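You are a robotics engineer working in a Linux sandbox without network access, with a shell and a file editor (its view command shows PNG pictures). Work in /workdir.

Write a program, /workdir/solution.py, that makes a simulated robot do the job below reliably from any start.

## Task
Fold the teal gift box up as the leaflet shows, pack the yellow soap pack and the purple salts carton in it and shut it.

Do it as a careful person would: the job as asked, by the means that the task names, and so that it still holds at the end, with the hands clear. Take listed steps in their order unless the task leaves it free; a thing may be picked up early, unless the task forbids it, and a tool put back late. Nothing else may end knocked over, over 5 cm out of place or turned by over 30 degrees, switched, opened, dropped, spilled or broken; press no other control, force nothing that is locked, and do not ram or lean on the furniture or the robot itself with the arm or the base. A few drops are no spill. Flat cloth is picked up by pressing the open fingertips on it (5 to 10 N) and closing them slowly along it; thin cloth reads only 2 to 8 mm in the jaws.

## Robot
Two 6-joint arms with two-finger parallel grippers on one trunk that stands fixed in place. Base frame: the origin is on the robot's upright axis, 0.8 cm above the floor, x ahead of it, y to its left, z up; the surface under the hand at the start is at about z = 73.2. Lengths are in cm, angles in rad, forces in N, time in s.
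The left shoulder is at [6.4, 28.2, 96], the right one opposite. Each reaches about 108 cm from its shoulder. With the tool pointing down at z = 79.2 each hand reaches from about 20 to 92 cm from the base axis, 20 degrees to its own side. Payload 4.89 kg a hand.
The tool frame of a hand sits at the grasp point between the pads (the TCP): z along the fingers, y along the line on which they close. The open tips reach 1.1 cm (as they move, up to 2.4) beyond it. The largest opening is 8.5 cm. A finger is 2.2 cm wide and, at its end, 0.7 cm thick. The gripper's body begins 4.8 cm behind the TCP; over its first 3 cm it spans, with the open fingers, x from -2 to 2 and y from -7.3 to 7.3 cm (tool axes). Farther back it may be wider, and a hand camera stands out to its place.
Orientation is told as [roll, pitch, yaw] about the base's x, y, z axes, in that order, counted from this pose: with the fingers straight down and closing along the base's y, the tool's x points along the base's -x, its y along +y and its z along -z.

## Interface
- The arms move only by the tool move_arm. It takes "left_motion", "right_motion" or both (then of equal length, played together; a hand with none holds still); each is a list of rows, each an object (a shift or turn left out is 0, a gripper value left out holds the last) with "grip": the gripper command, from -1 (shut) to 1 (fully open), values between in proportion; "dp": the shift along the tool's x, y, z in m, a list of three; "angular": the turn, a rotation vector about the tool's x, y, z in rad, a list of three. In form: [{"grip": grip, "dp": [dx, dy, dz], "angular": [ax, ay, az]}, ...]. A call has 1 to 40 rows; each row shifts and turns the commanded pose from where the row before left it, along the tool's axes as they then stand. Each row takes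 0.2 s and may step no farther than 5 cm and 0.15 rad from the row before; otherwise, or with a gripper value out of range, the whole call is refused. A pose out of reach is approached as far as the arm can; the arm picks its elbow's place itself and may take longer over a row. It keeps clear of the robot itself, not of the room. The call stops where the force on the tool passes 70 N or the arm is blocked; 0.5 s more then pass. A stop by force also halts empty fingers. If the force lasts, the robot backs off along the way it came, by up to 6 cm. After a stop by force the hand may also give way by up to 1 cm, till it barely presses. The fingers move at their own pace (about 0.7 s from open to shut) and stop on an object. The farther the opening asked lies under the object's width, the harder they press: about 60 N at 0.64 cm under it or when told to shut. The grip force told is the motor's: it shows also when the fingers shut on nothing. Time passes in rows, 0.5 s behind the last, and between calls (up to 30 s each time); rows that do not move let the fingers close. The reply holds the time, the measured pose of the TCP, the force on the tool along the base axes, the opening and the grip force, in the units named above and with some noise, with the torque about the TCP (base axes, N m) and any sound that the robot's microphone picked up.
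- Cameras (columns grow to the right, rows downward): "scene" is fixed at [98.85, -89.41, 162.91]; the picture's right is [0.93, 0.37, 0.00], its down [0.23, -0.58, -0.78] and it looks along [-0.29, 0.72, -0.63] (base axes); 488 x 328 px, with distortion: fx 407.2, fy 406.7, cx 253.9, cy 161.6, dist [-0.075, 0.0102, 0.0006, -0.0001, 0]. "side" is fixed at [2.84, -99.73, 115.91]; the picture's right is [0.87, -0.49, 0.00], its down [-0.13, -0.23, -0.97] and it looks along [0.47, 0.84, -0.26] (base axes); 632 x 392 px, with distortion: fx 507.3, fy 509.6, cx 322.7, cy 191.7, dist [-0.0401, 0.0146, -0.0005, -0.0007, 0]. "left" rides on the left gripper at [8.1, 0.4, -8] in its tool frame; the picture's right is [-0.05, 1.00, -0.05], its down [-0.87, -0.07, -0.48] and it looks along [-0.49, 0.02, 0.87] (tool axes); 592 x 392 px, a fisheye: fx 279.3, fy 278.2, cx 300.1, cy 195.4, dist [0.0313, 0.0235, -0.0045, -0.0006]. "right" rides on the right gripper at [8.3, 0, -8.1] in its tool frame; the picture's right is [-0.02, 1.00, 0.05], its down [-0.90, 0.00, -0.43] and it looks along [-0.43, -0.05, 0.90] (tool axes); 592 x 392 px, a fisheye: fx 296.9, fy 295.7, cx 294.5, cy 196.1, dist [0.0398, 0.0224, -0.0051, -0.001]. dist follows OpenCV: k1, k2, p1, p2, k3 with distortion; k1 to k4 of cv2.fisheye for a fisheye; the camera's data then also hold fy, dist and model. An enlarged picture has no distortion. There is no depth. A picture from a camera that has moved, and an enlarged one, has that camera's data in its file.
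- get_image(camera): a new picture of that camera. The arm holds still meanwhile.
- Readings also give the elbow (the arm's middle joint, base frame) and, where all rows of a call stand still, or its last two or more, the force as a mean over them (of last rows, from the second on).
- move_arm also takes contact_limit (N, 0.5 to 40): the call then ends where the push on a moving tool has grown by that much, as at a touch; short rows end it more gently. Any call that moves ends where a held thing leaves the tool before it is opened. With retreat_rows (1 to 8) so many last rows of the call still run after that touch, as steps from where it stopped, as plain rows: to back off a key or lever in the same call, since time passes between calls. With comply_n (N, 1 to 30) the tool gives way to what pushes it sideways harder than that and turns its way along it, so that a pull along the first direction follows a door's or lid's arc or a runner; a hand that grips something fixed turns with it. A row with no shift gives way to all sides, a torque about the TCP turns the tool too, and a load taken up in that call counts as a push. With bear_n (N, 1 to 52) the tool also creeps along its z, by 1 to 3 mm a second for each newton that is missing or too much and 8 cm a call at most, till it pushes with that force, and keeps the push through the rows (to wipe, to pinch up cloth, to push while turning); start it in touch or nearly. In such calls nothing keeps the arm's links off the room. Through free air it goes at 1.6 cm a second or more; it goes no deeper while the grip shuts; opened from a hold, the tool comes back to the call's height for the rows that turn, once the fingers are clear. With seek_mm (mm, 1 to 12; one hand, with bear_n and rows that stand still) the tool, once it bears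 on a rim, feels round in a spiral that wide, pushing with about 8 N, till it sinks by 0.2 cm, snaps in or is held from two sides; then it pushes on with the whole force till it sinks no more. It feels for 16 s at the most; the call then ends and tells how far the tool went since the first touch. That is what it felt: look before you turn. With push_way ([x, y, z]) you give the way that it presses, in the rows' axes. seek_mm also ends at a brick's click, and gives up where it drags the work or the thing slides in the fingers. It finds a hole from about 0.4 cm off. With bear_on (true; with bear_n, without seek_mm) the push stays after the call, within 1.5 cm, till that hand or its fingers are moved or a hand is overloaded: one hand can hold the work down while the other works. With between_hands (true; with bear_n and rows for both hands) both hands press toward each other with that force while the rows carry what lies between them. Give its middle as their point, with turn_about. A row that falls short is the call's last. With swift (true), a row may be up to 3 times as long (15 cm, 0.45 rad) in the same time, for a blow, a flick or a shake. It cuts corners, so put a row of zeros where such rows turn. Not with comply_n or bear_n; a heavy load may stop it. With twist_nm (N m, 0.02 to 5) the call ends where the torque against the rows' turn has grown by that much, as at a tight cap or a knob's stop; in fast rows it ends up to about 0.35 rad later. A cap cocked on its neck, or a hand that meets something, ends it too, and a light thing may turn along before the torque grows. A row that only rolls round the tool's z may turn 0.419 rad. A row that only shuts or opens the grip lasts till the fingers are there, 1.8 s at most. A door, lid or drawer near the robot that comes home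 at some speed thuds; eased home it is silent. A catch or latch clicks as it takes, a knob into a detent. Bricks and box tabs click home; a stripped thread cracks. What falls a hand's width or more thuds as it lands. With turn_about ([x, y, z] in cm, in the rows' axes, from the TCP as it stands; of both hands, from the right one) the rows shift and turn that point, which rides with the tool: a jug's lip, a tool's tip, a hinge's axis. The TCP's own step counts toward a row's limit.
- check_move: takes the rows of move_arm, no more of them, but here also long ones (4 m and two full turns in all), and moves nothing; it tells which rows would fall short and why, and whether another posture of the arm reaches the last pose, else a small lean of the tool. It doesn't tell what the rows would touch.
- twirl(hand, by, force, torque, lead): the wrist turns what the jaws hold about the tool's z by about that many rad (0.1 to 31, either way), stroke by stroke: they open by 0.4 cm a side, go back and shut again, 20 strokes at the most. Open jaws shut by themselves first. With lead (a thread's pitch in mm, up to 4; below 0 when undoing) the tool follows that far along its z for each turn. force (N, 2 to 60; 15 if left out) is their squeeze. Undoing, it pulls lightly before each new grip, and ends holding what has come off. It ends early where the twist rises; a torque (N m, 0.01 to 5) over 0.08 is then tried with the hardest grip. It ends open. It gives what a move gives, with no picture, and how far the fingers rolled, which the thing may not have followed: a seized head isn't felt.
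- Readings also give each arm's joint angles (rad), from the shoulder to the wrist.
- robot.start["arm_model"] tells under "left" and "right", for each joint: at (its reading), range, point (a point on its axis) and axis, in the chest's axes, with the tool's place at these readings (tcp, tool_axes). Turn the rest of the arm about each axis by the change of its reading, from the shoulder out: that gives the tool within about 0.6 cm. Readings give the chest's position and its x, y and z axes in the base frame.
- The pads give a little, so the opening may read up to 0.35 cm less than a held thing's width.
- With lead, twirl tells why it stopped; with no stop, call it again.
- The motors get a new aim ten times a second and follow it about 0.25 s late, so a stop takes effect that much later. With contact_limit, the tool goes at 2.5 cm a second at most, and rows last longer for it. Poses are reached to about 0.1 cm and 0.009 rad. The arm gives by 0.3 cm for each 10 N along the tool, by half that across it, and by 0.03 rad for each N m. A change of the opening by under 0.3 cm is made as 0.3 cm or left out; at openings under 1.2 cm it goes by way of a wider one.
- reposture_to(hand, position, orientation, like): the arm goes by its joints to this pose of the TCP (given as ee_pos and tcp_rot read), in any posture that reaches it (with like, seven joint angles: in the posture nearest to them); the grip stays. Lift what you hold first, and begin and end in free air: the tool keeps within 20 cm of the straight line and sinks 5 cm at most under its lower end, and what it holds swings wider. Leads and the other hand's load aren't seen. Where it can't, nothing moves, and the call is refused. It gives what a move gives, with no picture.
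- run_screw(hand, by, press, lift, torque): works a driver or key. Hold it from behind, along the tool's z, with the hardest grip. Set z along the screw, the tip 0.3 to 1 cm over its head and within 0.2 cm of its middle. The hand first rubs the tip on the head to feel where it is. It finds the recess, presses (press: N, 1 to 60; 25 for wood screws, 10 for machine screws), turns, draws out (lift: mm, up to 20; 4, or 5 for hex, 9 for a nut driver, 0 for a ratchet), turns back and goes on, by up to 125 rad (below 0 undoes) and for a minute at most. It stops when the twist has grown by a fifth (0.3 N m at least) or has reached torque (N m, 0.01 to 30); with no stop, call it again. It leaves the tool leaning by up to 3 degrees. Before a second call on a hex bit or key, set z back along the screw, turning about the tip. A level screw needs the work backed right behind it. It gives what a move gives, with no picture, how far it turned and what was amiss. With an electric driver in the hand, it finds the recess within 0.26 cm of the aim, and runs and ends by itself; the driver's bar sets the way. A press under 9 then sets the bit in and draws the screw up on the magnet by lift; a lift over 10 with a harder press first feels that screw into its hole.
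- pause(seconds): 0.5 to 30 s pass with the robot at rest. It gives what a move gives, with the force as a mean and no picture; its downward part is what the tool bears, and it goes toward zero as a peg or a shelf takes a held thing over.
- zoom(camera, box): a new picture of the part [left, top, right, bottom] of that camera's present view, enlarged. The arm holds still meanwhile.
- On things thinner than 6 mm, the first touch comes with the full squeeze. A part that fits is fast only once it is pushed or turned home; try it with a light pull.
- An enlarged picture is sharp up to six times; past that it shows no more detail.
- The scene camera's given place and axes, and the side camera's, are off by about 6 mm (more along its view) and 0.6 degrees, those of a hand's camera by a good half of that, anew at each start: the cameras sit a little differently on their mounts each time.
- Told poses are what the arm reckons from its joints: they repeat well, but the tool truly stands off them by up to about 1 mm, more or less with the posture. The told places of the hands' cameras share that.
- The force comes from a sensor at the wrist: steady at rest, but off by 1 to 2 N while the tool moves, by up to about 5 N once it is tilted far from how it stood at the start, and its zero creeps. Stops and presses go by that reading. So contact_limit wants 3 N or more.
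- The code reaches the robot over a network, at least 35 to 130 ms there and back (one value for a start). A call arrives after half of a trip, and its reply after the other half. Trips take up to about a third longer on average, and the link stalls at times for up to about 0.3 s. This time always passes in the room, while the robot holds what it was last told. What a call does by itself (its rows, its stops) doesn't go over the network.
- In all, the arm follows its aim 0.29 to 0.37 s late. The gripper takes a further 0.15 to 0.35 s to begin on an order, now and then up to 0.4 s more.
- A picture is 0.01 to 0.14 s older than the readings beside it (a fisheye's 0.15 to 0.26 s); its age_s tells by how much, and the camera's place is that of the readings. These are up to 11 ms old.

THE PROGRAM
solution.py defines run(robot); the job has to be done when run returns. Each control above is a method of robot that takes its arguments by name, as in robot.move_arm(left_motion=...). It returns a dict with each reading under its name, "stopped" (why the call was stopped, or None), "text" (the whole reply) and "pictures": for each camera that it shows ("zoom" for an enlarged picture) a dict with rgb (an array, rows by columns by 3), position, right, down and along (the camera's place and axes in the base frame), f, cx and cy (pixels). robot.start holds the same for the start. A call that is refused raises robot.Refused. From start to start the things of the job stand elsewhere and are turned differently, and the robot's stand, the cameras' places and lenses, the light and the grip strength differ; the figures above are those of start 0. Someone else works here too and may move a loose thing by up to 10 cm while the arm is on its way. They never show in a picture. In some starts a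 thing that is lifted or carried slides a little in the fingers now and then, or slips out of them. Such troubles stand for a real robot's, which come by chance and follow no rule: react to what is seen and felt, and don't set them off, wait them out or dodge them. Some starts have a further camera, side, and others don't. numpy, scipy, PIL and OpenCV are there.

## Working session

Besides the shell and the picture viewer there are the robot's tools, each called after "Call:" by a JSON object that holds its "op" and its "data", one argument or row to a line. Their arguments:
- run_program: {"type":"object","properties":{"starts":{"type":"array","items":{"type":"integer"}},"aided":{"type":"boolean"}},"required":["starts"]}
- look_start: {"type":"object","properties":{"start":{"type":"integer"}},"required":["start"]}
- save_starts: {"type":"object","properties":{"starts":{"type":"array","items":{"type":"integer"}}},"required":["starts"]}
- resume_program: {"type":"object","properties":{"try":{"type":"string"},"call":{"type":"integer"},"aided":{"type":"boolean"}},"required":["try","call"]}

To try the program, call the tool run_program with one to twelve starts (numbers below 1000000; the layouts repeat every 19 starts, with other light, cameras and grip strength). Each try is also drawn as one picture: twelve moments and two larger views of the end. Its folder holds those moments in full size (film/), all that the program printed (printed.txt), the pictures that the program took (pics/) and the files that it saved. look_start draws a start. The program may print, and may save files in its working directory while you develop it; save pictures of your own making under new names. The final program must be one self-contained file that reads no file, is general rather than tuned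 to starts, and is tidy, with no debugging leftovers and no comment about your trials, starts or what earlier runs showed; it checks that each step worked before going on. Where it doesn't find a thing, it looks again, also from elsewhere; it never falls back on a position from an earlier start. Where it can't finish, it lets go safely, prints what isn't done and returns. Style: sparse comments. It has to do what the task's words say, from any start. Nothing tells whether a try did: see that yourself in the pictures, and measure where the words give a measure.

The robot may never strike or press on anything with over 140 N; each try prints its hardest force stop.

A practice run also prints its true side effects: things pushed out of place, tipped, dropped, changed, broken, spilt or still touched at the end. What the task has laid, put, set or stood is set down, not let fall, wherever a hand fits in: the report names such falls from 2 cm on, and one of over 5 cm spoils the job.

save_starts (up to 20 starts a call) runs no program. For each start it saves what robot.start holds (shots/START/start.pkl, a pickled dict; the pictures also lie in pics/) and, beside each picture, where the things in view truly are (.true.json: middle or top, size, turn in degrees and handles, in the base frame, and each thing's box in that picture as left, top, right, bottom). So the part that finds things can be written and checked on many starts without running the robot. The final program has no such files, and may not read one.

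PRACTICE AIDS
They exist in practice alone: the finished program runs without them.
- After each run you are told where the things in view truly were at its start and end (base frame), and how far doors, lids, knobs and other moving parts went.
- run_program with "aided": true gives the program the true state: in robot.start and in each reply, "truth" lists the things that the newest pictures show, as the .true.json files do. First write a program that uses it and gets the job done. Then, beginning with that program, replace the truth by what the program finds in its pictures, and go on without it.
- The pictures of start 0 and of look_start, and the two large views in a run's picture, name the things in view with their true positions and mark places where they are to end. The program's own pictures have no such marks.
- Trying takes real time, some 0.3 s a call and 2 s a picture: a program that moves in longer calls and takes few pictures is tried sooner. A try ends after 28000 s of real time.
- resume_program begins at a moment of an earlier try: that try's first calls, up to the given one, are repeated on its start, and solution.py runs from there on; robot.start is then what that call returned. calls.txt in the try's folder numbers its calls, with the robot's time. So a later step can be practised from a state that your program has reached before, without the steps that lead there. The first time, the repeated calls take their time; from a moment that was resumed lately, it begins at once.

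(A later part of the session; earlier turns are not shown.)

```bash
cd /workdir && cat src/b_box.py src/b_see.py src/e_plan.py
```

```text
HALF_U, HALF_V, WALL = 7.15, 7.65, 5.32
EAR_V = 7.33
TOP_STRIP, INNER = 0.68, 5.15
LID, LID_HALF, WING, FLAP = 14.3, 6.71, 4.54, 4.4
LID_START = HALF_V + WALL
MIDDLE_V = 6.3
PRESS_AT = 4.5
PACK_FRONT = -5.3
FACE = -HALF_V - 0.05
LEADING = vec(-PAD_HALF, 0, TIP)
HEEL = vec(PAD_HALF, 0, TIP)


def cut_blank():
    """Each panel's parent, a point of its crease, its heading out of the crease and its outline when flat."""
    def band(half, v0, v1, end_half=None):
        return np.array([(-half, v0), (half, v0), (end_half or half, v1), (-(end_half or half), v1)])
    side = np.array([(7.15, -7.33), (12.47, -7.33), (12.47, 7.33), (7.15, 7.33)])
    ear = np.array([(7.48, 7.33), (12.33, 7.33), (12.33, 11.3), (11.3, 13.3), (7.48, 13.3)])
    wing = np.array([(6.71, 13.55), (8.3, 14.1), (9.3, 15.2), (10.4, 16.8), (11.25, 18.5), (11.25, 24.8), (6.71, 26.55)])
    panels = {'floor': (None, vec(0, 0, 0), 0, band(7.15, -7.65, 7.65))}
    for name, parent, outline in (('front', 'floor', band(7.3, -7.65, -12.96)), ('strip', 'front', band(6.9, -12.96, -13.63)),
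                                  ('inner', 'strip', band(6.9, -13.63, -18.8, 6.6)), ('back', 'floor', band(7.15, 7.65, 12.98)),
                                  ('lid', 'back', band(6.71, 12.98, 27.28)), ('flap', 'lid', band(6.2, 27.28, 31.68, 5.1))):
        panels[name] = (parent, vec(0, outline[0, 1], 0), 90 * np.sign(outline[0, 1]), outline)
    for su in (1, -1):
        panels['side', su] = ('floor', vec(su * HALF_U, 0, 0), 90 - 90 * su, side * (su, 1))
        panels['wing', su] = ('lid', vec(su * LID_HALF, LID_START + 8, 0), 90 - 90 * su, wing * (su, 1))
        panels['tab', su] = ('inner', vec(0, -18.8, 0), -90, band(1.75, -18.7, -19.1) + (su * 3.95, 0))
        for sv in (1, -1):
            panels['ear', su, sv] = (('side', su), vec(0, sv * EAR_V, 0), 90 * sv, ear * (su, sv))
    return panels


PANELS = cut_blank()


def along_outline(corners, spacing=0.5):
    edges = zip(corners, np.roll(corners, -1, 0))
    return np.vstack([np.linspace(a, b, int(np.linalg.norm(b - a) / spacing) + 1, endpoint=False) for a, b in edges])


OUTLINES = {name: np.pad(along_outline(panel[3]), ((0, 0), (0, 1)), constant_values=CARD / 2) for name, panel in PANELS.items()}


class Box:
    """What is known of the box: where it lies and how far each crease is folded."""

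    def __init__(self, origin, yaw):
        self.origin, self.yaw, self.mirror = np.array(origin, float), yaw, 1
        self.angles = dict.fromkeys(PANELS, 0.0)

    @property
    def axes(self):
        return np.column_stack([heading(self.yaw) * self.mirror, heading(self.yaw + 90), UP])

    @property
    def middle(self):
        return self.to_base(vec(0, MIDDLE_V, 0))

    def place(self, middle, yaw):
        self.origin[:2], self.yaw = (middle - heading(yaw + 90) * MIDDLE_V)[:2], yaw

    def to_base(self, points):
        return self.origin + points @ self.axes.T

    def to_box(self, points):
        return (points - self.origin) @ self.axes

    def folds(self):
        """For each panel the turn and the shift that bring it from flat to where it stands."""
        folds = {None: (np.eye(3), np.zeros(3))}
        for name, (parent, hinge, out, _) in PANELS.items():
            rot, shift = folds[parent]
            if self.angles[name]:
                swing, pivot = turn(heading(out - 90), self.angles[name]), hinge + UP * CARD / 2
                rot, shift = rot @ swing, shift + rot @ (pivot - swing @ pivot)
            folds[name] = rot, shift
        return folds

    def faces(self, eye):
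        """The outline of each panel's face that is turned toward `eye`, in the base frame."""
        folds, eye, axes, faces = self.folds(), self.to_box(eye), self.axes, []
        for name, outline in OUTLINES.items():
            rot, shift = folds[name]
            points = outline @ rot.T + shift
            faces.append(self.origin + (points + rot[:, 2] * CARD / 2 * np.tanh((eye - points[0]) @ rot[:, 2])) @ axes.T)
        return faces


CELL = 0.5
GRID = np.stack(np.meshgrid(np.arange(10, 125, CELL), np.arange(-80, 80, CELL), [0.0], indexing='ij'), -1)[:, :, 0]


def cells(points):
    """Base-frame points as (column, row) of the table map."""
    return (points[..., 1::-1] - GRID[0, 0, 1::-1]) / CELL


def disc(radius):
    return cv2.getStructuringElement(cv2.MORPH_ELLIPSE, (2 * radius + 1, 2 * radius + 1))


def filled(shape, polygons):
    mask = np.zeros(shape[:2], np.uint8)
    for polygon in polygons:
        cv2.fillPoly(mask, [np.round(polygon * 16).astype(np.int32)], 1, shift=4)
    return mask


def depth_in(mask):
    return cv2.distanceTransform(mask.astype(np.uint8), cv2.DIST_L2, 5)


def lookup(image, pixels):
    return ndimage.map_coordinates(image, [pixels[..., 1], pixels[..., 0]], order=1, output=float)


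class View:
    """A picture with its camera. `mount` is how that camera is shifted and turned on its bracket."""

    def __init__(self, picture, mount):
        self.picture, self.mount = picture, mount
        self.told_axes = np.array([picture['right'], picture['down'], picture['along']], float)
        self.rgb = cv2.GaussianBlur(np.asarray(picture['rgb'], np.float32), (0, 0), 0.7) + 4
        red, green, blue = self.rgb.transpose(2, 0, 1)
        self.tealness = np.clip((np.minimum(green, 1.15 * blue) - red) / np.maximum(green, blue), -0.1, 0.6)
        teal = (self.tealness > 0.24) & (green > 22) & (blue < 1.3 * green + 6)
        wood = (red - blue > 0.09 * red) & (red > 45)
        neutral = cv2.morphologyEx((~teal & ~wood).astype(np.uint8), cv2.MORPH_OPEN, disc(3))
        neutral[[0, -1]] = neutral[:, [0, -1]] = 1
        self.known = (cv2.dilate(neutral, disc(2)) == 0).astype(np.float32)
        self.vote = np.where(teal, 1, -1) * self.known
        self.outside = cv2.GaussianBlur(np.maximum(depth_in(self.vote < 0) - 0.5, 0)
                                        - np.maximum(depth_in(self.vote > 0) - 0.5, 0), (0, 0), 0.8)

    @property
    def eye(self):
        return self.picture['position'] + self.mount[:3] @ self.told_axes

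    def project(self, points):
        picture = self.picture
        x, y, z = np.moveaxis((points - self.eye) @ (turn(self.mount[3:], 1) @ self.told_axes).T, -1, 0)
        k = picture.get('dist', [0] * 5)
        if picture.get('model') == 'fisheye':
            r = np.hypot(x, y) + 1e-9
            t = np.minimum(np.arctan2(r, z), 1.6)
            scale = t * np.polyval([*k[3::-1], 1], t * t) / r
            x, y = x * scale, y * scale
        else:
            z = np.maximum(z, np.hypot(x, y) / 1.5)
            x, y = x / z, y / z
            r2 = x * x + y * y
            scale = np.polyval([k[4], k[1], k[0], 1], r2)
            x, y = (x * scale + 2 * k[2] * x * y + k[3] * (r2 + 2 * x * x),
                    y * scale + k[2] * (r2 + 2 * y * y) + 2 * k[3] * x * y)
        return np.stack([picture['f'] * x + picture['cx'], picture.get('fy', picture['f']) * y + picture['cy']], -1)

    def rim_of(self, faces):
        """Which points of these outlines lie on the rim of their common silhouette, and in plain view."""
        pixels = [self.project(face) for face in faces]
        inside = depth_in(cv2.morphologyEx(filled(np.multiply(self.rgb.shape, 2), [2 * p for p in pixels]), cv2.MORPH_CLOSE, disc(5)))
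        pixels = np.vstack(pixels)
        return (lookup(inside, 2 * pixels) < 2.2) & (lookup(self.known, pixels) > 0.9)


def search_box(box, views):
    """Puts the box where its footprint matches the teal in the pictures best."""
    votes = np.array([lookup(view.vote, view.project(GRID + UP * (box.origin[2] + CARD))) for view in views])
    votes = (votes.sum(0) / np.maximum(np.abs(votes).sum(0), 1)).astype(np.float32)
    best, half = (-np.inf,), 76
    padded = np.pad(votes, half)
    for box.yaw in range(0, 360, 4):
        faces = box.faces(box.origin + UP * 50)
        footprint = filled((2 * half + 1,) * 2, [(face - box.origin)[:, 1::-1] / CELL + half for face in faces])
        pattern = 2.0 * footprint - cv2.dilate(footprint, disc(7))
        _, score, _, (column, row) = cv2.minMaxLoc(cv2.matchTemplate(padded, pattern.astype(np.float32), cv2.TM_CCORR))
        best = max(best, (score, box.yaw, row, column))
    box.yaw, box.origin[:2] = best[1], GRID[best[2], best[3], :2]


def fit_box(box, views, creases=(), mounts=(), height=False):
    """Lays the box's silhouette on the teal in the pictures. Returns the share of the seen rim that agrees."""
    start = np.r_[box.origin[:2], box.yaw, 0, box.origin[2:2 + height], [box.angles[c] for c in creases], np.ravel(mounts)]
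    prior = np.r_[start[:len(start) - 6 * len(mounts)], np.zeros(6 * len(mounts))]
    doubt = np.r_[1.5, 1.5, 4, 0.6, [1.5] * height, [10] * len(creases), [0.3] * 6 * len(mounts)]

    def misses(values):
        box.origin[:2], box.yaw, blur = values[:2], values[2], values[3]
        box.origin[2:2 + height] = values[4:4 + height]
        box.angles.update(zip(creases, values[4 + height:]))
        for mount, value in zip(mounts, values[4 + height + len(creases):].reshape(-1, 6)):
            mount[:] = value
        seen = [lookup(view.outside, view.project(np.vstack(box.faces(view.eye))[rim])) for view, rim in zip(views, rims)]
        return np.r_[np.concatenate(seen) - blur, (values - prior) / doubt]

    values = start
    for tolerance in (6, 2, 0.8):
        rims = [view.rim_of(box.faces(view.eye)) for view in views]
        values = least_squares(misses, values, bounds=(start - 3 * doubt, start + 3 * doubt), loss='cauchy', f_scale=tolerance,
                               x_scale=doubt, ftol=1e-4, max_nfev=30).x
        gaps = misses(values)[:-len(values)]
    return (np.abs(gaps) < 1.8).sum() / max(len(gaps), 60)


def search_folds(box, views, creases, choices):
    """Sets these creases to the angles at which the box's silhouette covers the teal best."""
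    def merit(angles):
        box.angles.update(zip(creases, angles))
        shapes = (filled(view.rgb.shape, [view.project(face) for face in box.faces(view.eye)]) for view in views)
        return sum((shape * view.vote).sum() for shape, view in zip(shapes, views)) - 2 * np.abs(angles - expected).max()

    expected = np.array([box.angles[crease] for crease in creases])
    box.angles.update(zip(creases, max([expected, *np.reshape(choices, (-1, len(creases)))], key=merit)))


def search_ear(box, views, ear):
    """An ear that stands out shows in the silhouette, one that is folded in only by its brown top edge."""
    def line(angle):
        box.angles[ear] = angle
        rot, shift = box.folds()[ear]
        points = box.to_base(strips @ rot.T + shift)
        teal = np.array([lookup(view.tealness, view.project(points)) for view in views])
        flanks = np.maximum(teal[:, ::2] - teal[:, 1:2], 0)
        return flanks.min(1).mean() + 0.3 * flanks.mean()

    _, su, sv = ear
    strips = np.array([[(su * 12.33, sv * v, CARD / 2 + off) for v in np.linspace(8.3, 11.3, 16)] for off in (-0.45, 0, 0.45)])
    search_folds(box, views, [ear], (-50, -40, -30, -20, -10, 0, 40))
    if box.angles[ear] > 10:
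        box.angles[ear] = max(range(11, 116), key=line)


class Eyes:
    def __init__(self, arms):
        self.arms = arms
        self.mounts = {camera: np.zeros(6) for camera in HANDS + ('scene',)}
        self.first = [View(arms.robot.start['pictures'][camera], mount) for camera, mount in self.mounts.items()]

    def take(self, *cameras):
        self.arms.wait(0.5)
        return [View(self.arms.robot.get_image(camera=camera)['pictures'][camera], self.mounts[camera]) for camera in cameras]


FINGER_ROOM = along_outline(np.array([(-15, -20), (-9, -31), (9, -31), (15, -20), (15, 20), (8, 32), (-8, 32), (-15, 20)]), 1.5)
HAND_ROOM = along_outline(np.array([(-25, -17), (-8, -38), (8, -38), (25, -17), (25, 21), (8, 44), (-8, 44), (-25, 21)]), 1.5)
BLANK = along_outline(cv2.convexHull(np.vstack([p[3] for p in PANELS.values()]).astype(np.float32))[:, 0] - vec(0, MIDDLE_V), 1.5)
ROBOT_FRONT = 21
ARM_BASE = (6, 42)
WRIST_REACH = 90


class Table:
    """Chooses where on the table the box is folded, how it gets there and where the packs wait meanwhile."""

    def __init__(self, bare):
        unblocked = bare | ((np.cumsum(bare, 0) == 0) & (GRID[..., 0] > ROBOT_FRONT))
        self.support, self.room = (CELL * (depth_in(mask) - depth_in(~mask)) for mask in (bare, unblocked))

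    @staticmethod
    def lack(chart, points, wanted):
        return max(0.0, wanted - lookup(chart, cells(points)).min())

    def work_place(self, yaw):
        def cost(middle):
            stretch = np.linalg.norm(middle + vec(22, 0, 0) - heading(yaw + 90) * (MIDDLE_V + ARM_BASE[1]) - vec(ARM_BASE[0], 0, 0))
            return (3 * self.lack(self.support, spread(FINGER_ROOM, middle, yaw), 2)
                    + self.lack(self.room, spread(HAND_ROOM, middle, yaw), 3) + 10 * max(0, stretch - WRIST_REACH)
                    + 0.1 * abs(middle[0] - 58) + 0.15 * abs(middle[1]))
        return min((vec(x, y, 0) for x in range(48, 70) for y in range(-10, 11)), key=cost)

    def route(self, box, goal, yaw):
        """Slides to a place with room to turn, turns there and slides on."""
        def by_way_of(via):
            stops = np.array([[*box.middle[:2], box.yaw], [*via, box.yaw], [*via, yaw], [*goal[:2], yaw]])
            legs = [np.linspace(a, b, int(np.linalg.norm((b - a) / (1.5, 1.5, 4))) + 2)[1:] for a, b in zip(stops, stops[1:])]
            return [(vec(x, y, 0), a) for x, y, a in np.vstack(legs)]

        def cost(route):
            outlines = [spread(BLANK, *pose) for pose in route]
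            return sum(0.5 + self.lack(self.room, points, 3) ** 2 + 0.1 * self.lack(self.support, points, 0) for points in outlines)
        return min((by_way_of(goal[:2] + (x, y)) for x in range(-10, 15, 2) for y in range(-12, 13, 3)), key=cost)

    @staticmethod
    def swept(route):
        """How far each place of the map is from where the blank and the fingers will be."""
        shapes = [spread(BLANK, *pose) for pose in route] + [spread(FINGER_ROOM, *route[-1])]
        shapes.append(spread(SQUARE * (17, 3) - (0, MIDDLE_V), *route[0]))
        return CELL * depth_in(filled(GRID.shape, [cells(shape) for shape in shapes]) == 0)

    def waiting_place(self, pack, other, swept):
        def distance(point):
            return np.linalg.norm((GRID - point)[..., :2], axis=-1)

        room = np.minimum(self.room, distance(other.top) - 6)
        lack = np.maximum.reduce([7 - swept, 7 - self.support, 9.5 - room, 36 - GRID[..., 0], distance(0) - 85]).clip(0)
        cost = 20 * lack + distance(pack.top)
        return GRID[min(zip(*np.unravel_index(np.argsort(cost, None)[:1500:5], cost.shape)),
                        key=lambda cell: cost[cell] + 20 * self.lack(room, np.linspace(pack.top, GRID[cell], 20), 7))]
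```

```bash
cd /workdir && cat src/b_item.py src/d_pack.py src/x_truth.py; cat rs.py le.py lg.sh ed.py
```

```text
SOAP, SALTS = 'soap pack', 'salts carton'
SIZES = {SOAP: vec(8.5, 5.4), SALTS: vec(10, 5)}
PACK_HEIGHT = 1.9
LABEL_SHARE = vec(0.8, 0.61)
SQUARE = np.array([(1, 1), (-1, 1), (-1, -1), (1, -1)], float)
SIDES = np.array([(s, t) if across else (t, s) for across in (0, 1) for s in (1, -1) for t in np.linspace(-0.75, 0.75, 13)])


def spread(points, place, yaw):
    """Points given along and across the heading `yaw`, as points of the base frame around `place`."""
    return place + points @ np.array([heading(yaw), heading(yaw + 90)])


class Pack:
    def __init__(self, name, top, yaw, size):
        self.name, self.top, self.yaw, self.size = name, top, yaw, size

    def outline(self, margin=0.0):
        return spread(SQUARE * (self.size / 2 + margin), self.top, self.yaw)


def read_label(view, top, yaw):
    """Fits a white label in a coloured border near this pose. Returns how clear it is, and the pack."""
    def ring(values, share, gap):
        points = SIDES * share * SIZES[name] * values[3] / 2 + np.trunc(SIDES) * gap
        return view.project(spread(points, vec(*values[:2], top[2]), values[2]))

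    def colours(pixels):
        return np.array([lookup(channel, pixels) for channel in channels])

    def steps(values, gap):
        edges = zip((LABEL_SHARE, 1), channels[:0:-1] if name == SOAP else channels[1:])
        return np.array([lookup(c, ring(values, share, -gap)) - lookup(c, ring(values, share, gap)) for share, c in edges])

    def misfit(values, gap):
        both = np.tanh(2 * steps(values, gap))
        return 9 * max(0, abs(values[3] - 1) - 0.12) - both.min(0).mean() - both.mean()

    channels, values, name = np.log(view.rgb.transpose(2, 0, 1)).copy(), vec(*top[:2], yaw, 1), SALTS
    red, green, blue = colours(np.vstack([ring(values, share, 0) for share in (0.7, 0.8, 0.9, 1)]))
    if np.mean((blue - green > 0.12) & (red - green > -0.2)) < 0.2:
        name = SOAP
    for gap in (0.5, 0.2):
        simplex = np.vstack([values, values + gap * np.diag([1, 1, 12, -0.1])])
        values = minimize(misfit, values, (gap,), 'Nelder-Mead', options={'initial_simplex': simplex, 'xatol': 0.01}).x
    red, green, blue = np.median(colours(ring(values, LABEL_SHARE, 0.5)) - colours(ring(values, LABEL_SHARE, -0.4)), 1)
    fits = name == SALTS or (blue - green < -0.08 and -0.4 < green < 0.05 and abs(red - green - 0.06) < 0.14)
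    sides = np.median(steps(values, 0.45).reshape(2, 4, -1), 2).clip(None, 0.6)
    return fits * np.sort(sides, None)[:3].mean(), Pack(name, vec(*values[:2], top[2]), values[2], SIZES[name] * values[3])


def find_packs(views, z):
    """The packs whose tops lie near the height z, each as the nearest camera that shows it well sees it."""
    def kernel(half, yaw):
        return filled((27, 27), [spread(SQUARE * half, 0, yaw)[:, 1::-1] / CELL + 13])

    found, yaws = {}, range(0, 180, 15)
    for view in views:
        chart = lookup(np.log(view.rgb.min(2)), view.project(GRID + UP * z)).astype(np.float32)
        chart = cv2.morphologyEx(chart, cv2.MORPH_CLOSE, disc(2))
        scores = np.array([cv2.erode(chart, kernel((2.2, 0.4), yaw))
                           - cv2.dilate(chart, kernel((5.2, 2.9), yaw) - kernel((4.6, 2.3), yaw)) for yaw in yaws])
        best = cv2.GaussianBlur(scores.max(0), (0, 0), 0.7)
        for _ in range(4):
            row, column = np.unravel_index(best.argmax(), best.shape)
            if best[row, column] < 0.03:
                break
            cv2.circle(best, (int(column), int(row)), 7, 0, -1)
            contrast, pack = read_label(view, GRID[row, column] + UP * z, yaws[scores[:, row, column].argmax()])
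            merit = contrast / np.linalg.norm(view.eye - pack.top)
            if contrast > 0.1 and merit > found.get(pack.name, (0,))[0]:
                found[pack.name] = merit, pack
    return {name: pack for name, (_, pack) in found.items()}


def bare_table(box, packs, views):
    """A map of where the table's top shows or only the job's own things lie on it."""
    own = filled(GRID.shape, [cells(face) for face in box.faces(box.origin + UP * 50)])
    around = cv2.dilate(own, disc(16)) > cv2.dilate(own, disc(4))
    bare = cv2.dilate(own, disc(1)) | filled(GRID.shape, [cells(pack.outline(1.5)) for pack in packs])
    for view in views:
        pixels = view.project(GRID + UP * box.origin[2]).astype(np.float32)
        colour = np.log(cv2.GaussianBlur(cv2.remap(view.rgb, pixels, None, cv2.INTER_LINEAR), (0, 0), 1) + 1)
        sample = around & (lookup(view.vote, pixels) < -0.9)
        if sample.sum() > 200:
            red, green, blue = (colour - np.median(colour[sample], 0)).transpose(2, 0, 1)
            alike = (np.abs(red - green) < 0.06) & (np.abs(green - blue) < 0.12) & (np.abs(green + 0.08) < 0.4)
            bare |= cv2.morphologyEx(alike.astype(np.uint8), cv2.MORPH_OPEN, disc(1))
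    bare = cv2.morphologyEx(cv2.morphologyEx(bare, cv2.MORPH_CLOSE, disc(3)), cv2.MORPH_OPEN, disc(10))
    regions = cv2.connectedComponents(bare)[1]
    bare = regions == np.bincount(regions[own > 0]).argmax()
    _, regions, stats, _ = cv2.connectedComponentsWithStats((~bare).astype(np.uint8))
    return bare | (stats[regions, cv2.CC_STAT_AREA] < 24)


class Packer:
    """Takes the packs up and sets them down, on the table or side by side in the box."""

    def __init__(self, folder, eyes):
        self.hands, self.arms, self.box, self.eyes = folder, folder.arms, folder.box, eyes

    @staticmethod
    def grip_pose(top, camera, pack, depth=PACK_HEIGHT - 0.35):
        """Jaws across a pack whose top is at `top`, their tips `depth` under it."""
        return top + UP * (tip_reach(pack.size[1]) - depth), tool(camera)

    def squeeze(self, hand, pack):
        """Closes by small steps, so that the pack is held no harder than it needs."""
        for opening in pack.size[1] - vec(-0.16, 0.15, 0.46, 0.77):
            self.arms.move(hand, [self.arms.aim[hand]] * 2, opening)
            if self.arms.reply[hand + '_grip_force'] > 10:
                if self.arms.opening(hand) < pack.size[1] + 0.5:
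                    return
                break
        raise Failed('the %s is not squarely in the jaws' % pack.name)

    def overhang(self, hand, pack):
        """How far the middle of the held pack stands off the jaws' middle."""
        p, rot = self.arms.pose(hand)
        top = p - self.grip_pose(0, 0, pack)[0]
        view, = self.eyes.take(hand)
        readings = (read_label(view, top + rot[:, 0] * off, bearing(rot[:, 0])) for off in range(-2, 3))
        contrast, seen = max(readings, key=lambda reading: reading[0])
        return rot[:, 0] * ((seen.top - top) @ rot[:, 0]) if contrast > 0.05 else rot[:, 0] * 9

    def pick(self, hand, pack):
        """Looks at the pack from close above and grips it. Returns it as seen there."""
        for _ in range(3):
            aim = self.grip_pose(pack.top, 180 + wrap(pack.yaw, 180), pack)
            self.hands.travel({hand: aim}, {hand: MAX_OPENING}, height=9)
            seen = find_packs(self.eyes.take(hand), pack.top[2]).get(pack.name)
            if seen is None:
                break
            moved, turned = np.linalg.norm(seen.top - pack.top), wrap(seen.yaw - pack.yaw, 180)
            if moved < 2.5 and abs(turned) < 15:
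                p, rot = self.grip_pose(seen.top, 180 + wrap(pack.yaw, 180) + turned, seen)
                self.hands.stroke(hand, [self.hands.above((p, rot), 8), (p + UP * 2.5, rot)], seen.size[1] + 2.2, step=2)
                if not self.arms.move(hand, [(p, rot)], step=0.5, contact_limit=8):
                    raise Failed('the fingers met something beside the %s' % pack.name)
                self.squeeze(hand, seen)
                if np.linalg.norm(self.overhang(hand, seen)) > 1.3:
                    raise Failed('the %s was not gripped by its middle' % pack.name)
                return seen
            pack = seen
        raise Failed('the %s is not where it was' % pack.name)

    def carry(self, hand, path):
        self.hands.stroke(hand, path, step=2.5, loaded=True)
        if self.arms.reply[hand + '_grip_force'] < 3:
            raise Failed('a pack slipped out of the %s hand' % hand)

    def set_down(self, hand, pack, pose):
        p, rot = pose
        self.carry(hand, [(p + UP * 1.0, rot, 1.2)])
        self.arms.move(hand, [(p - UP * 0.15, rot)], step=0.35, contact_limit=6)
        self.arms.set_opening(hand, pack.size[1] + 0.7)

    def set_aside(self, hand, pack, place):
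        pack = self.pick(hand, pack)
        pack.top[:2], pack.yaw = place[:2], 0
        p, rot = self.grip_pose(pack.top, 180, pack)
        self.carry(hand, [self.arms.shifted(hand, UP * 1.2) + (0.6,), (p + UP * 1.2, rot)])
        self.set_down(hand, pack, (p, rot))
        self.hands.stroke(hand, [self.hands.raised(hand, 10)], MAX_OPENING, step=2)

    def in_box(self, pack, v, foot, *depth):
        return self.grip_pose(self.box.to_base(vec(0, v, foot + PACK_HEIGHT)), bearing(-self.box.axes[:, 0]), pack, *depth)

    def lift_in(self, hand, pack, v, foot):
        p, rot = self.in_box(pack, v, foot)
        self.carry(hand, [self.hands.raised(hand, 7.2) + (1.5,)])
        self.carry(hand, [self.hands.above((p, rot), 7.2)])
        overhang = self.overhang(hand, pack)
        self.set_down(hand, pack, (p - overhang * (np.linalg.norm(overhang) < 3), rot))

    def push_forward(self, pack):
        """Slides a pack on the box's floor to the front wall, to make room behind it."""
        def pusher(v, z):
            return hands.at(vec(np.clip(u, -2, 2), v, z), tool(270), vec(PAD_HALF, 0, tip_reach(4)))

        hands, u = self.hands, self.box.to_box(pack.top)[0]
        behind, end = min(self.box.to_box(pack.outline())[:, 1].max() + 0.7, 4.5), PACK_FRONT + pack.size[1]
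        held = hands.hold_pose(hands.back, 0, LID_START + 5)
        hands.travel({hands.front: pusher(behind, 1.2), hands.back: held}, {hands.front: 4, hands.back: 0})
        hands.hold(hands.back, held, 10)
        hands.stroke(hands.front, [pusher(behind, 3.2) + (2,), pusher(behind, 1.2), pusher(end, 1.2) + (0.6,), pusher(end, 1.2),
                                   pusher(end + 0.5, 1.2), pusher(end + 0.5, 8) + (3,)])

    def pack_first(self, hand, pack):
        self.lift_in(hand, self.pick(hand, pack), -0.2, CARD)
        self.hands.stroke(hand, [self.hands.raised(hand, 8)], step=2)

    def pack_second(self, hand, pack, first):
        """There is no room for a finger between the packs, so this one is taken anew by its very top."""
        pack, stacked = self.pick(hand, pack), CARD + PACK_HEIGHT
        self.lift_in(hand, pack, -1.2, stacked)
        self.hands.stroke(hand, [self.in_box(pack, -1.2, stacked, 0.55)])
        self.squeeze(hand, pack)
        v = self.box.to_box(first.outline())[:, 1].max() + 0.3 + pack.size[1] / 2
        self.carry(hand, [self.in_box(pack, -1.2, stacked + 0.4, 0.55), self.in_box(pack, v, stacked + 0.4, 0.55) + (1,)])
        self.hands.stroke(hand, [self.in_box(pack, v, CARD + 0.6, 0.55)], step=0.4)
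        self.arms.set_opening(hand, pack.size[1] + 0.4)
        self.hands.stroke(hand, [self.hands.raised(hand, 8)], step=2)

# ---- development only ----
SH={'left side':'Ls','right side':'Rs','left front ear':'Lfe','right front ear':'Rfe','left back ear':'Lbe','right back ear':'Rbe','front wall':'F','wall top':'T','inner wall':'I','back wall':'B','lid':'lid','left lid wing':'Lw','right lid wing':'Rw','lid flap':'fl'}
import sys,pickle,builtins,traceback
np.set_printoptions(precision=2,suppress=True,linewidth=200)
def true_name(c,m):
    if isinstance(c,str): return {'front':'front wall','strip':'wall top','inner':'inner wall','back':'back wall','lid':'lid','flap':'lid flap'}.get(c)
    s='right' if c[1]*m>0 else 'left'
    return {'side':s+' side','wing':s+' lid wing','ear':s+(' back ear' if c[-1]>0 else ' front ear')}.get(c[0])
class Spy:
    def __init__(s,robot):
        s.robot=robot; s.Refused=robot.Refused; s.start=robot.start; s.th={}; s.last={}; s.note(robot.start); s.local=type(robot).__name__=='Sim'; s.log=sys.stdout if s.local else open('log.txt','w'); s.n=0; s.quiet=False
    def note(s,r):
        for t in r.get('truth') or []: s.th[t['name'].replace('teal gift box ', '')] = t
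    def say(s,*a): builtins.print(*a,file=s.log,flush=True)
    def ang(s,n): return s.th[n]['now'] if n in s.th else float('nan')
    def __getattr__(s,name):
        def f(**kw):
            r=getattr(s.robot,name)(**kw); s.note(r); s.n+=1
            if name in('move_arm','pause') and not s.quiet:
                fr=sys._getframe(1); names=[]
                while fr: names.append(fr.f_code.co_name); fr=fr.f_back
                tag=[n for n in names if n not in('play','move','stroke','shift','wait','set_opening')][0]
                o=o0=f"{s.n} {tag} t={r['time_s']:.0f}"
                if 'teal gift box' in s.th:
                    b=s.th['teal gift box']; cur={v:round(s.th[k]['now']) for k,v in SH.items() if k in s.th}; cur['box']='%.1f,%.1f,%.0f'%(*b['centre'][:2],b['yaw'])+(' TILT%d'%b['tilt'] if b['tilt'] else '')
                    for k,v in (('yellow soap pack','soap'),('purple salts carton','salts')):
                        if k in s.th: cur[v]='%.1f,%.1f,%.1f,%.0f'%(*s.th[k]['centre'],s.th[k]['yaw'])+(' TILT%d'%s.th[k]['tilt'] if s.th[k].get('tilt') else '')
                    o+=''.join(f' {k}={v}' for k,v in cur.items() if s.last.get(k,0)!=v); s.last=cur
                for h in HANDS:
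                    F=np.array(r.get(h+'_mean force',r[h+'_force']))
                    if np.linalg.norm(F)>3 and (h+'_motion' in kw or name=='pause'): o+=f' {h[0]}F=%.0f,%.0f,%.0f'%tuple(F)
                    if h+'_motion' in kw and 0.05<r[h+'_grip_width']<8.3: o+=f" w={r[h+'_grip_width']}/{r[h+'_grip_force']:.0f}"
                ex=[l for l in r['text'].split('\n') if l and not l.startswith(('left_','right_','chest','time_s','left joints','right joints','stops so far'))]
                o+=(' !! '+' | '.join(ex)[:200] if ex else '')+(' STOP' if r['stopped'] else '')+(s.robot.report()[7:].rstrip() if s.local else '')
                if o!=o0 or tag not in('travel','take'): s.say(o)
            return r
        return f
def snapshot(job):
    b=job.box; return dict(origin=b.origin.copy(),yaw=b.yaw,mirror=b.mirror,angles=dict(b.angles),loose=list(job.loose),mounts={k:v.copy() for k,v in job.eyes.mounts.items()},packs={k:(p.top,p.yaw,p.size) for k,p in job.packs.items()})
_run=run
def run(robot):
    global print
    spy=Spy(robot); rec=[]
    def print(*a): spy.say('PRINT',*a); spy.local or builtins.print(*a)
    def state(job,tag,before=None):
        b=job.box; t=spy.th.get('teal gift box',{'centre':[0,0],'yaw':0})
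        spy.say(f'  == {tag} n={spy.n} err',b.origin[:2]-t['centre'][:2],'%.1f'%wrap(b.yaw-t['yaw']),*[f'{SH[true_name(c,b.mirror)]}={a:.0f}/{spy.ang(true_name(c,b.mirror)):.0f}' for c,a in b.angles.items() if c in job.loose or (a and c in('front','back','lid'))])
        rec.append(dict(n=spy.n,tag=tag,before=before,after=snapshot(job),truth=dict(spy.th))); spy.local or pickle.dump(rec,open('rec.pkl','wb'))
    def watch(name):
        f=getattr(Job,name)
        def g(job,*a):
            before=snapshot(job); r=f(job,*a); state(job,name+(' %.2f'%r if r is not None else ''),before); return r
        setattr(Job,name,g)
    for n in('survey','measure','shut'): watch(n)
    oh=Packer.overhang
    def overhang(*a): r=oh(*a); spy.say('  == overhang',r); return r
    Packer.overhang=overhang
    if 'dev' in globals(): return dev(spy)
    _run(spy)

def resumed(spy,s):
    class E(Eyes):
        def __init__(e,arms): e.arms=arms; e.mounts=s['mounts']; e.first=[]
    globals()['Eyes']=E; job=Job(spy); b=job.box; b.origin,b.yaw,b.mirror=s['origin'],s['yaw'],s['mirror']; b.angles.update(s['angles']); job.loose=s['loose']
    job.hands=Folder(job.arms,b); job.packer=Packer(job.hands,job.eyes); job.packs={k:Pack(k,*v) for k,v in s['packs'].items()}
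    return job
"""rs.py TRY N 'code' : dev build that resumes with the snapshot taken at call N"""
import sys,pickle,os,textwrap,base64
r=[r for r in pickle.load(open(f'runs/{sys.argv[1]}/rec.pkl','rb')) if r['n']<=int(sys.argv[2])][-1]
open('src/t_res.py','w').write(f"\ndef dev(spy):\n    import base64\n    s,th=pickle.loads(base64.b64decode({base64.b64encode(pickle.dumps((r['after'],r['truth'])))!r}))\n    spy.th={{**th,**spy.th}}; spy.n={sys.argv[2]}; job=resumed(spy,s); hands=job.hands; arms=job.arms\n"+textwrap.indent(sys.argv[3],'    ')+'\n')
os.system('./mk.sh t_res'); print('snapshot at',r['n'])
import sys,glob,re
for d in sorted(glob.glob(f'runs/{sys.argv[1]}*')):
    print('---',d); L=[l.strip() for l in open(d+'/log.txt')]; i=0
    while i<len(L):
        if ' lift_edge ' in L[i]:
            j=i
            while j<len(L) and ' lift_edge ' in L[j]: j+=1
            print(L[i].split()[0],' | '.join(re.sub(r'^\d+ \w+ t=\d+ ?| ?(soap|salts)=\S+','',l)[:60] for l in L[i:j]),'SLID' if j<len(L) and 'slid' in L[j] else ''); i=j
        else: i+=1
#!/bin/bash
# lg.sh RUN [pattern] : short digest of each start's log
for d in runs/$1_*; do echo "--- $d"; grep -E "${2:-PRINT|STOP|out of reach|TILT[0-9][0-9]}" $d/log.txt | grep -v feel_table | sed -E 's/; the commanded.*//' | cut -c1-${3:-150}; done
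def sub(f,a,b,n=1):
    f='src/'+f+'.py'; s=open(f).read(); assert a in s,(f,a); open(f,'w').write(s.replace(a,b) if n==0 else s.replace(a,b,n))
def between(f,a,b,new):
    f='src/'+f+'.py'; s=open(f).read(); i=s.index(a); j=s.index(b,i+1) if b else len(s); open(f,'w').write(s[:i]+new+s[j:])
```

```bash
cd /workdir; python3 le.py 037 | cut -c1-260
```

```text
--- runs/037_start10
41 lF=-1,0,9 | lF=-10,5,4 | box=49.3,17.8,157 SLID
54 lF=-1,1,9 | lF=-11,4,3 | Rs=1 box=49.5,17.7,157 SLID
67 !! stops so far: 1, the hardest at 80 N | stopped in row 7 ( 
78 !! stops so far: 2, the hardest at 80 N | stopped in row 7 ( 
89 lF=-3,1,11 !! stops so far: 2, the hardest at 80 N | Rs=0 lF=-8,3,1 !! stops so far: 2, the hardest at 80 N | Rs=42 box=49.9,17.6,158 lF=-19,10,14 !! stops so far: 2, the 
116 rF=-1,2,6 !! stops so far: 2, the hardest at 80 N | rF=12,3,0 !! stops so far: 2, the hardest at 80 N | Ls=8 !! stops so far: 2, the hardest at 80 N SLID
130 rF=-3,-1,6 !! stops so far: 2, the hardest at 80 N | Ls=9 rF=9,2,1 !! stops so far: 2, the hardest at 80 N | Ls=52 rF=7,-1,3 !! stops so far: 2, the hardest at 80 N 
171 lF=-1,1,6 !! stops so far: 2, the hardest at 80 N | lF=1,17,0 !! stops so far: 2, the hardest at 80 N | T=14 I=40 box=49.5,7.3,-179 lF=-2,8,6 !! stops so far: 2, th 
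197 rF=-2,0,4 !! stops so far: 2, the hardest at 80 N | rF=12,3,0 !! stops so far: 2, the hardest at 80 N | Lw=2 !! stops so far: 2, the hardest at 80 N SLID
210 box=49.6,7.3,-179 rF=-0,1,4 !! stops so far: 2, the hardest  | Lw=3 rF=12,1,0 !! stops so far: 2, the hardest at 80 N | Lw=50 rF=12,2,8 !! stops so far: 2, the hardest at 80 N 
224 rF=-0,-0,5 !! stops so far: 2, the hardest at 80 N | rF=-10,-0,5 !! stops so far: 2, the hardest at 80 N | Rw=41 box=49.8,7.3,-179 rF=-18,-2,10 !! stops so far: 2, the 
238 rF=-1,-1,6 !! stops so far: 2, the hardest at 80 N | box=49.9,7.4,-179 rF=-0,-22,3 !! stops so far: 2, the hardes | fl=50 rF=-1,-12,10 !! stops so far: 2, the hardest at 80 N 
--- runs/037_start15
62 rF=-3,-3,8 | box=74.1,3.2,42 rF=-8,-6,3 | Ls=44 box=74.3,3.3,42 rF=-12,-9,8 
88 lF=-2,0,4 | lF=9,-0,0 | Rs=46 lF=14,-0,9 
128  | box=58.4,-6.4,0 rF=0,-16,2 | T=12 I=42 box=58.4,-6.4,-1 rF=-0,-9,7 
154  | Rw=1 lF=10,-2,-0 | Rw=47 lF=14,1,8 
168 lF=-2,2,7 | box=58.8,-6.3,-1 lF=-10,1,2 | box=58.9,-6.3,-1 SLID
181 lF=0,2,5 | box=59.1,-6.4,-1 lF=-10,1,2 | Lw=41 box=59.3,-6.4,-1 lF=-17,2,9 
195 lF=0,1,4 | box=59.3,-6.6,0 lF=0,18,2 | fl=49 lF=0,13,9 
--- runs/037_start19
21 lF=-1,1,8 | lF=-4,8,0 | box=68.0,8.6,108 SLID
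34 lF=-3,1,8 | lF=-2,9,1 | box=68.1,8.5,108 SLID
47 lF=-2,1,5 | lF=-4,9,3 | Rs=45 box=68.3,8.2,108 lF=-6,14,8 
73 rF=1,-1,5 | Ls=1 rF=16,1,-1 | Ls=0 SLID
86 rF=-0,-0,6 | Ls=1 rF=16,1,0 | Ls=0 SLID
99 rF=0,-0,5 | Ls=1 rF=16,2,0 | Ls=0 SLID
112 rF=-0,-1,5 | Ls=2 rF=16,2,0 | Ls=50 box=53.3,6.2,180 rF=11,-0,7 
152 box=53.6,6.3,-179 | lF=-0,9,2 | F=8 T=14 I=32 box=53.6,6.1,-179 lF=0,4,1 
224 rF=1,-1,6 | rF=16,0,0 |  SLID
237 rF=-1,-1,7 | Lw=2 rF=16,1,0 | Lw=0 SLID
250 rF=-2,0,8 | Lw=2 rF=16,2,-0 | Lw=0 SLID
263 rF=-2,-0,8 | Lw=2 rF=15,1,1 | Lw=1 box=54.1,6.5,-179 SLID
276 rF=-2,-1,9 | Lw=4 rF=15,1,1 | Lw=51 rF=11,-0,7 
290 rF=-2,-1,14 | rF=-5,0,1 | box=54.3,6.5,-179 SLID
303 rF=-4,-0,15 | rF=-4,-0,4 | box=54.5,6.5,-178 SLID
316 rF=-5,-0,17 | box=54.6,6.5,-179 rF=-6,-0,5 | box=54.9,6.5,-179 SLID
329 rF=-3,-2,17 | rF=-7,1,7 | box=55.2,6.4,-178 SLID
342 rF=-6,-1,20 | box=55.3,6.4,-178 rF=-7,0,7 | box=55.6,6.4,-178 SLID
--- runs/037_start2
62 lF=-2,0,5 | lF=-6,11,6 | Ls=45 box=53.5,-2.4,-60 lF=-9,15,12 
89 lF=-2,1,4 | lF=12,-3,0 | Rs=47 lF=12,0,7 
130 rF=0,-0,6 | box=55.4,-6.3,-1 rF=-0,-15,0 | T=12 I=41 rF=0,-9,8 
159 lF=-2,0,4 | Rw=2 lF=13,0,0 | Rw=48 lF=11,1,7 
173  | box=55.8,-6.4,-1 lF=-10,1,6 | Lw=40 box=56.1,-6.4,-1 lF=-17,2,9 
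187 lF=-2,-0,5 | lF=1,17,2 | fl=47 lF=-3,14,11 
--- runs/037_start6
42 rF=0,-1,5 | rF=-2,-8,3 | Ls=44 box=77.7,10.3,84 rF=-3,-16,9 
68 lF=-3,2,6 | Rs=2 lF=21,-1,0 | Rs=50 lF=9,0,5 
108 rF=-1,-0,4 | box=65.3,3.6,-1 rF=0,-15,3 | T=13 I=40 rF=-2,-9,7 
134 lF=-3,1,4 | Rw=2 lF=16,0,-1 | Rw=50 lF=10,2,6 
```

```bash
cd /workdir && sed -n '/^3[6-9] /,/^93 /p' runs/037_start10/log.txt | sed -E 's/!! stops so far: [0-9]+, the hardest at [0-9]+ N//' | cut -c1-230 | head -50; sed -n 66,68p runs/037_start10/calls.txt | cut -c1-300; ls runs/037_start10 runs/037_start10/film
```

```text
66 102.4 s move_arm
67 104.7 s move_arm
68 107.2 s move_arm
runs/037_start10:
calls.txt
film
film.png
log.txt
pics
printed.txt
rec.pkl
solution.py

runs/037_start10/film:
00_0s.png
01_25s.png
02_57s.png
03_83s.png
04_118s.png
05_153s.png
06_219s.png
07_274s.png
08_384s.png
09_481s.png
10_630s.png
11_693s.png
```

```bash
cd /workdir && sed -n '/^13[0-9] /,$p' runs/037_start6/log.txt | cut -c1-260 | head -24
```

```text
133 hold t=307 box=65.4,3.7,-1 rF=-4,-3,24
134 lift_edge t=309 lF=-3,1,4
135 lift_edge t=311 Rw=2 lF=16,0,-1
136 lift_edge t=315 Rw=50 lF=10,2,6
137 bend t=317 Rw=21 !! left hand out of reach, approached as far as the arm can: row 2 (row 2: joint 6 at its end (1 is at the shoulder); short by 1.9 cm and 0.017 rad)
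PRINT fold a wing up: the left hand was stopped (out of reach)
138 let_go t=319
139 let_go t=321
  == measure 0.95 n=143 err [-0.    0.01] -0.4 F=90/90 Rs=89/89 Rw=20/21 Rbe=87/86 Ls=89/89 Lbe=90/89
147 hold t=335 box=65.5,3.7,-1 rF=-11,-7,48
148 hold t=336 rF=-8,-5,36
149 bend t=338 !! left hand out of reach, approached as far as the arm can: row 2 (row 2: joint 6 at its end (1 is at the shoulder); short by 0.9 cm and 0.017 rad)
PRINT fold a wing up: the left hand was stopped (out of reach)
150 let_go t=340
151 let_go t=342
  == measure 0.98 n=155 err [-0.09  0.03] -0.4 F=90/90 Rs=89/89 Rw=20/21 Rbe=87/86 Ls=89/89 Lbe=90/89
159 hold t=356 rF=-12,-7,56
160 hold t=358 rF=-9,-4,42
161 bend t=359 !! left hand out of reach, approached as far as the arm can: row 2 (row 2: joint 6 at its end (1 is at the shoulder); short by 0.9 cm and 0.017 rad)
PRINT fold a wing up: the left hand was stopped (out of reach)
162 let_go t=361
163 let_go t=364
  == measure 0.98 n=167 err [-0.03  0.05] -0.4 F=90/90 Rs=89/89 Rw=21/21 Rbe=87/86 Ls=89/89 Lbe=90/89
171 hold t=377 rF=-15,-8,65
```

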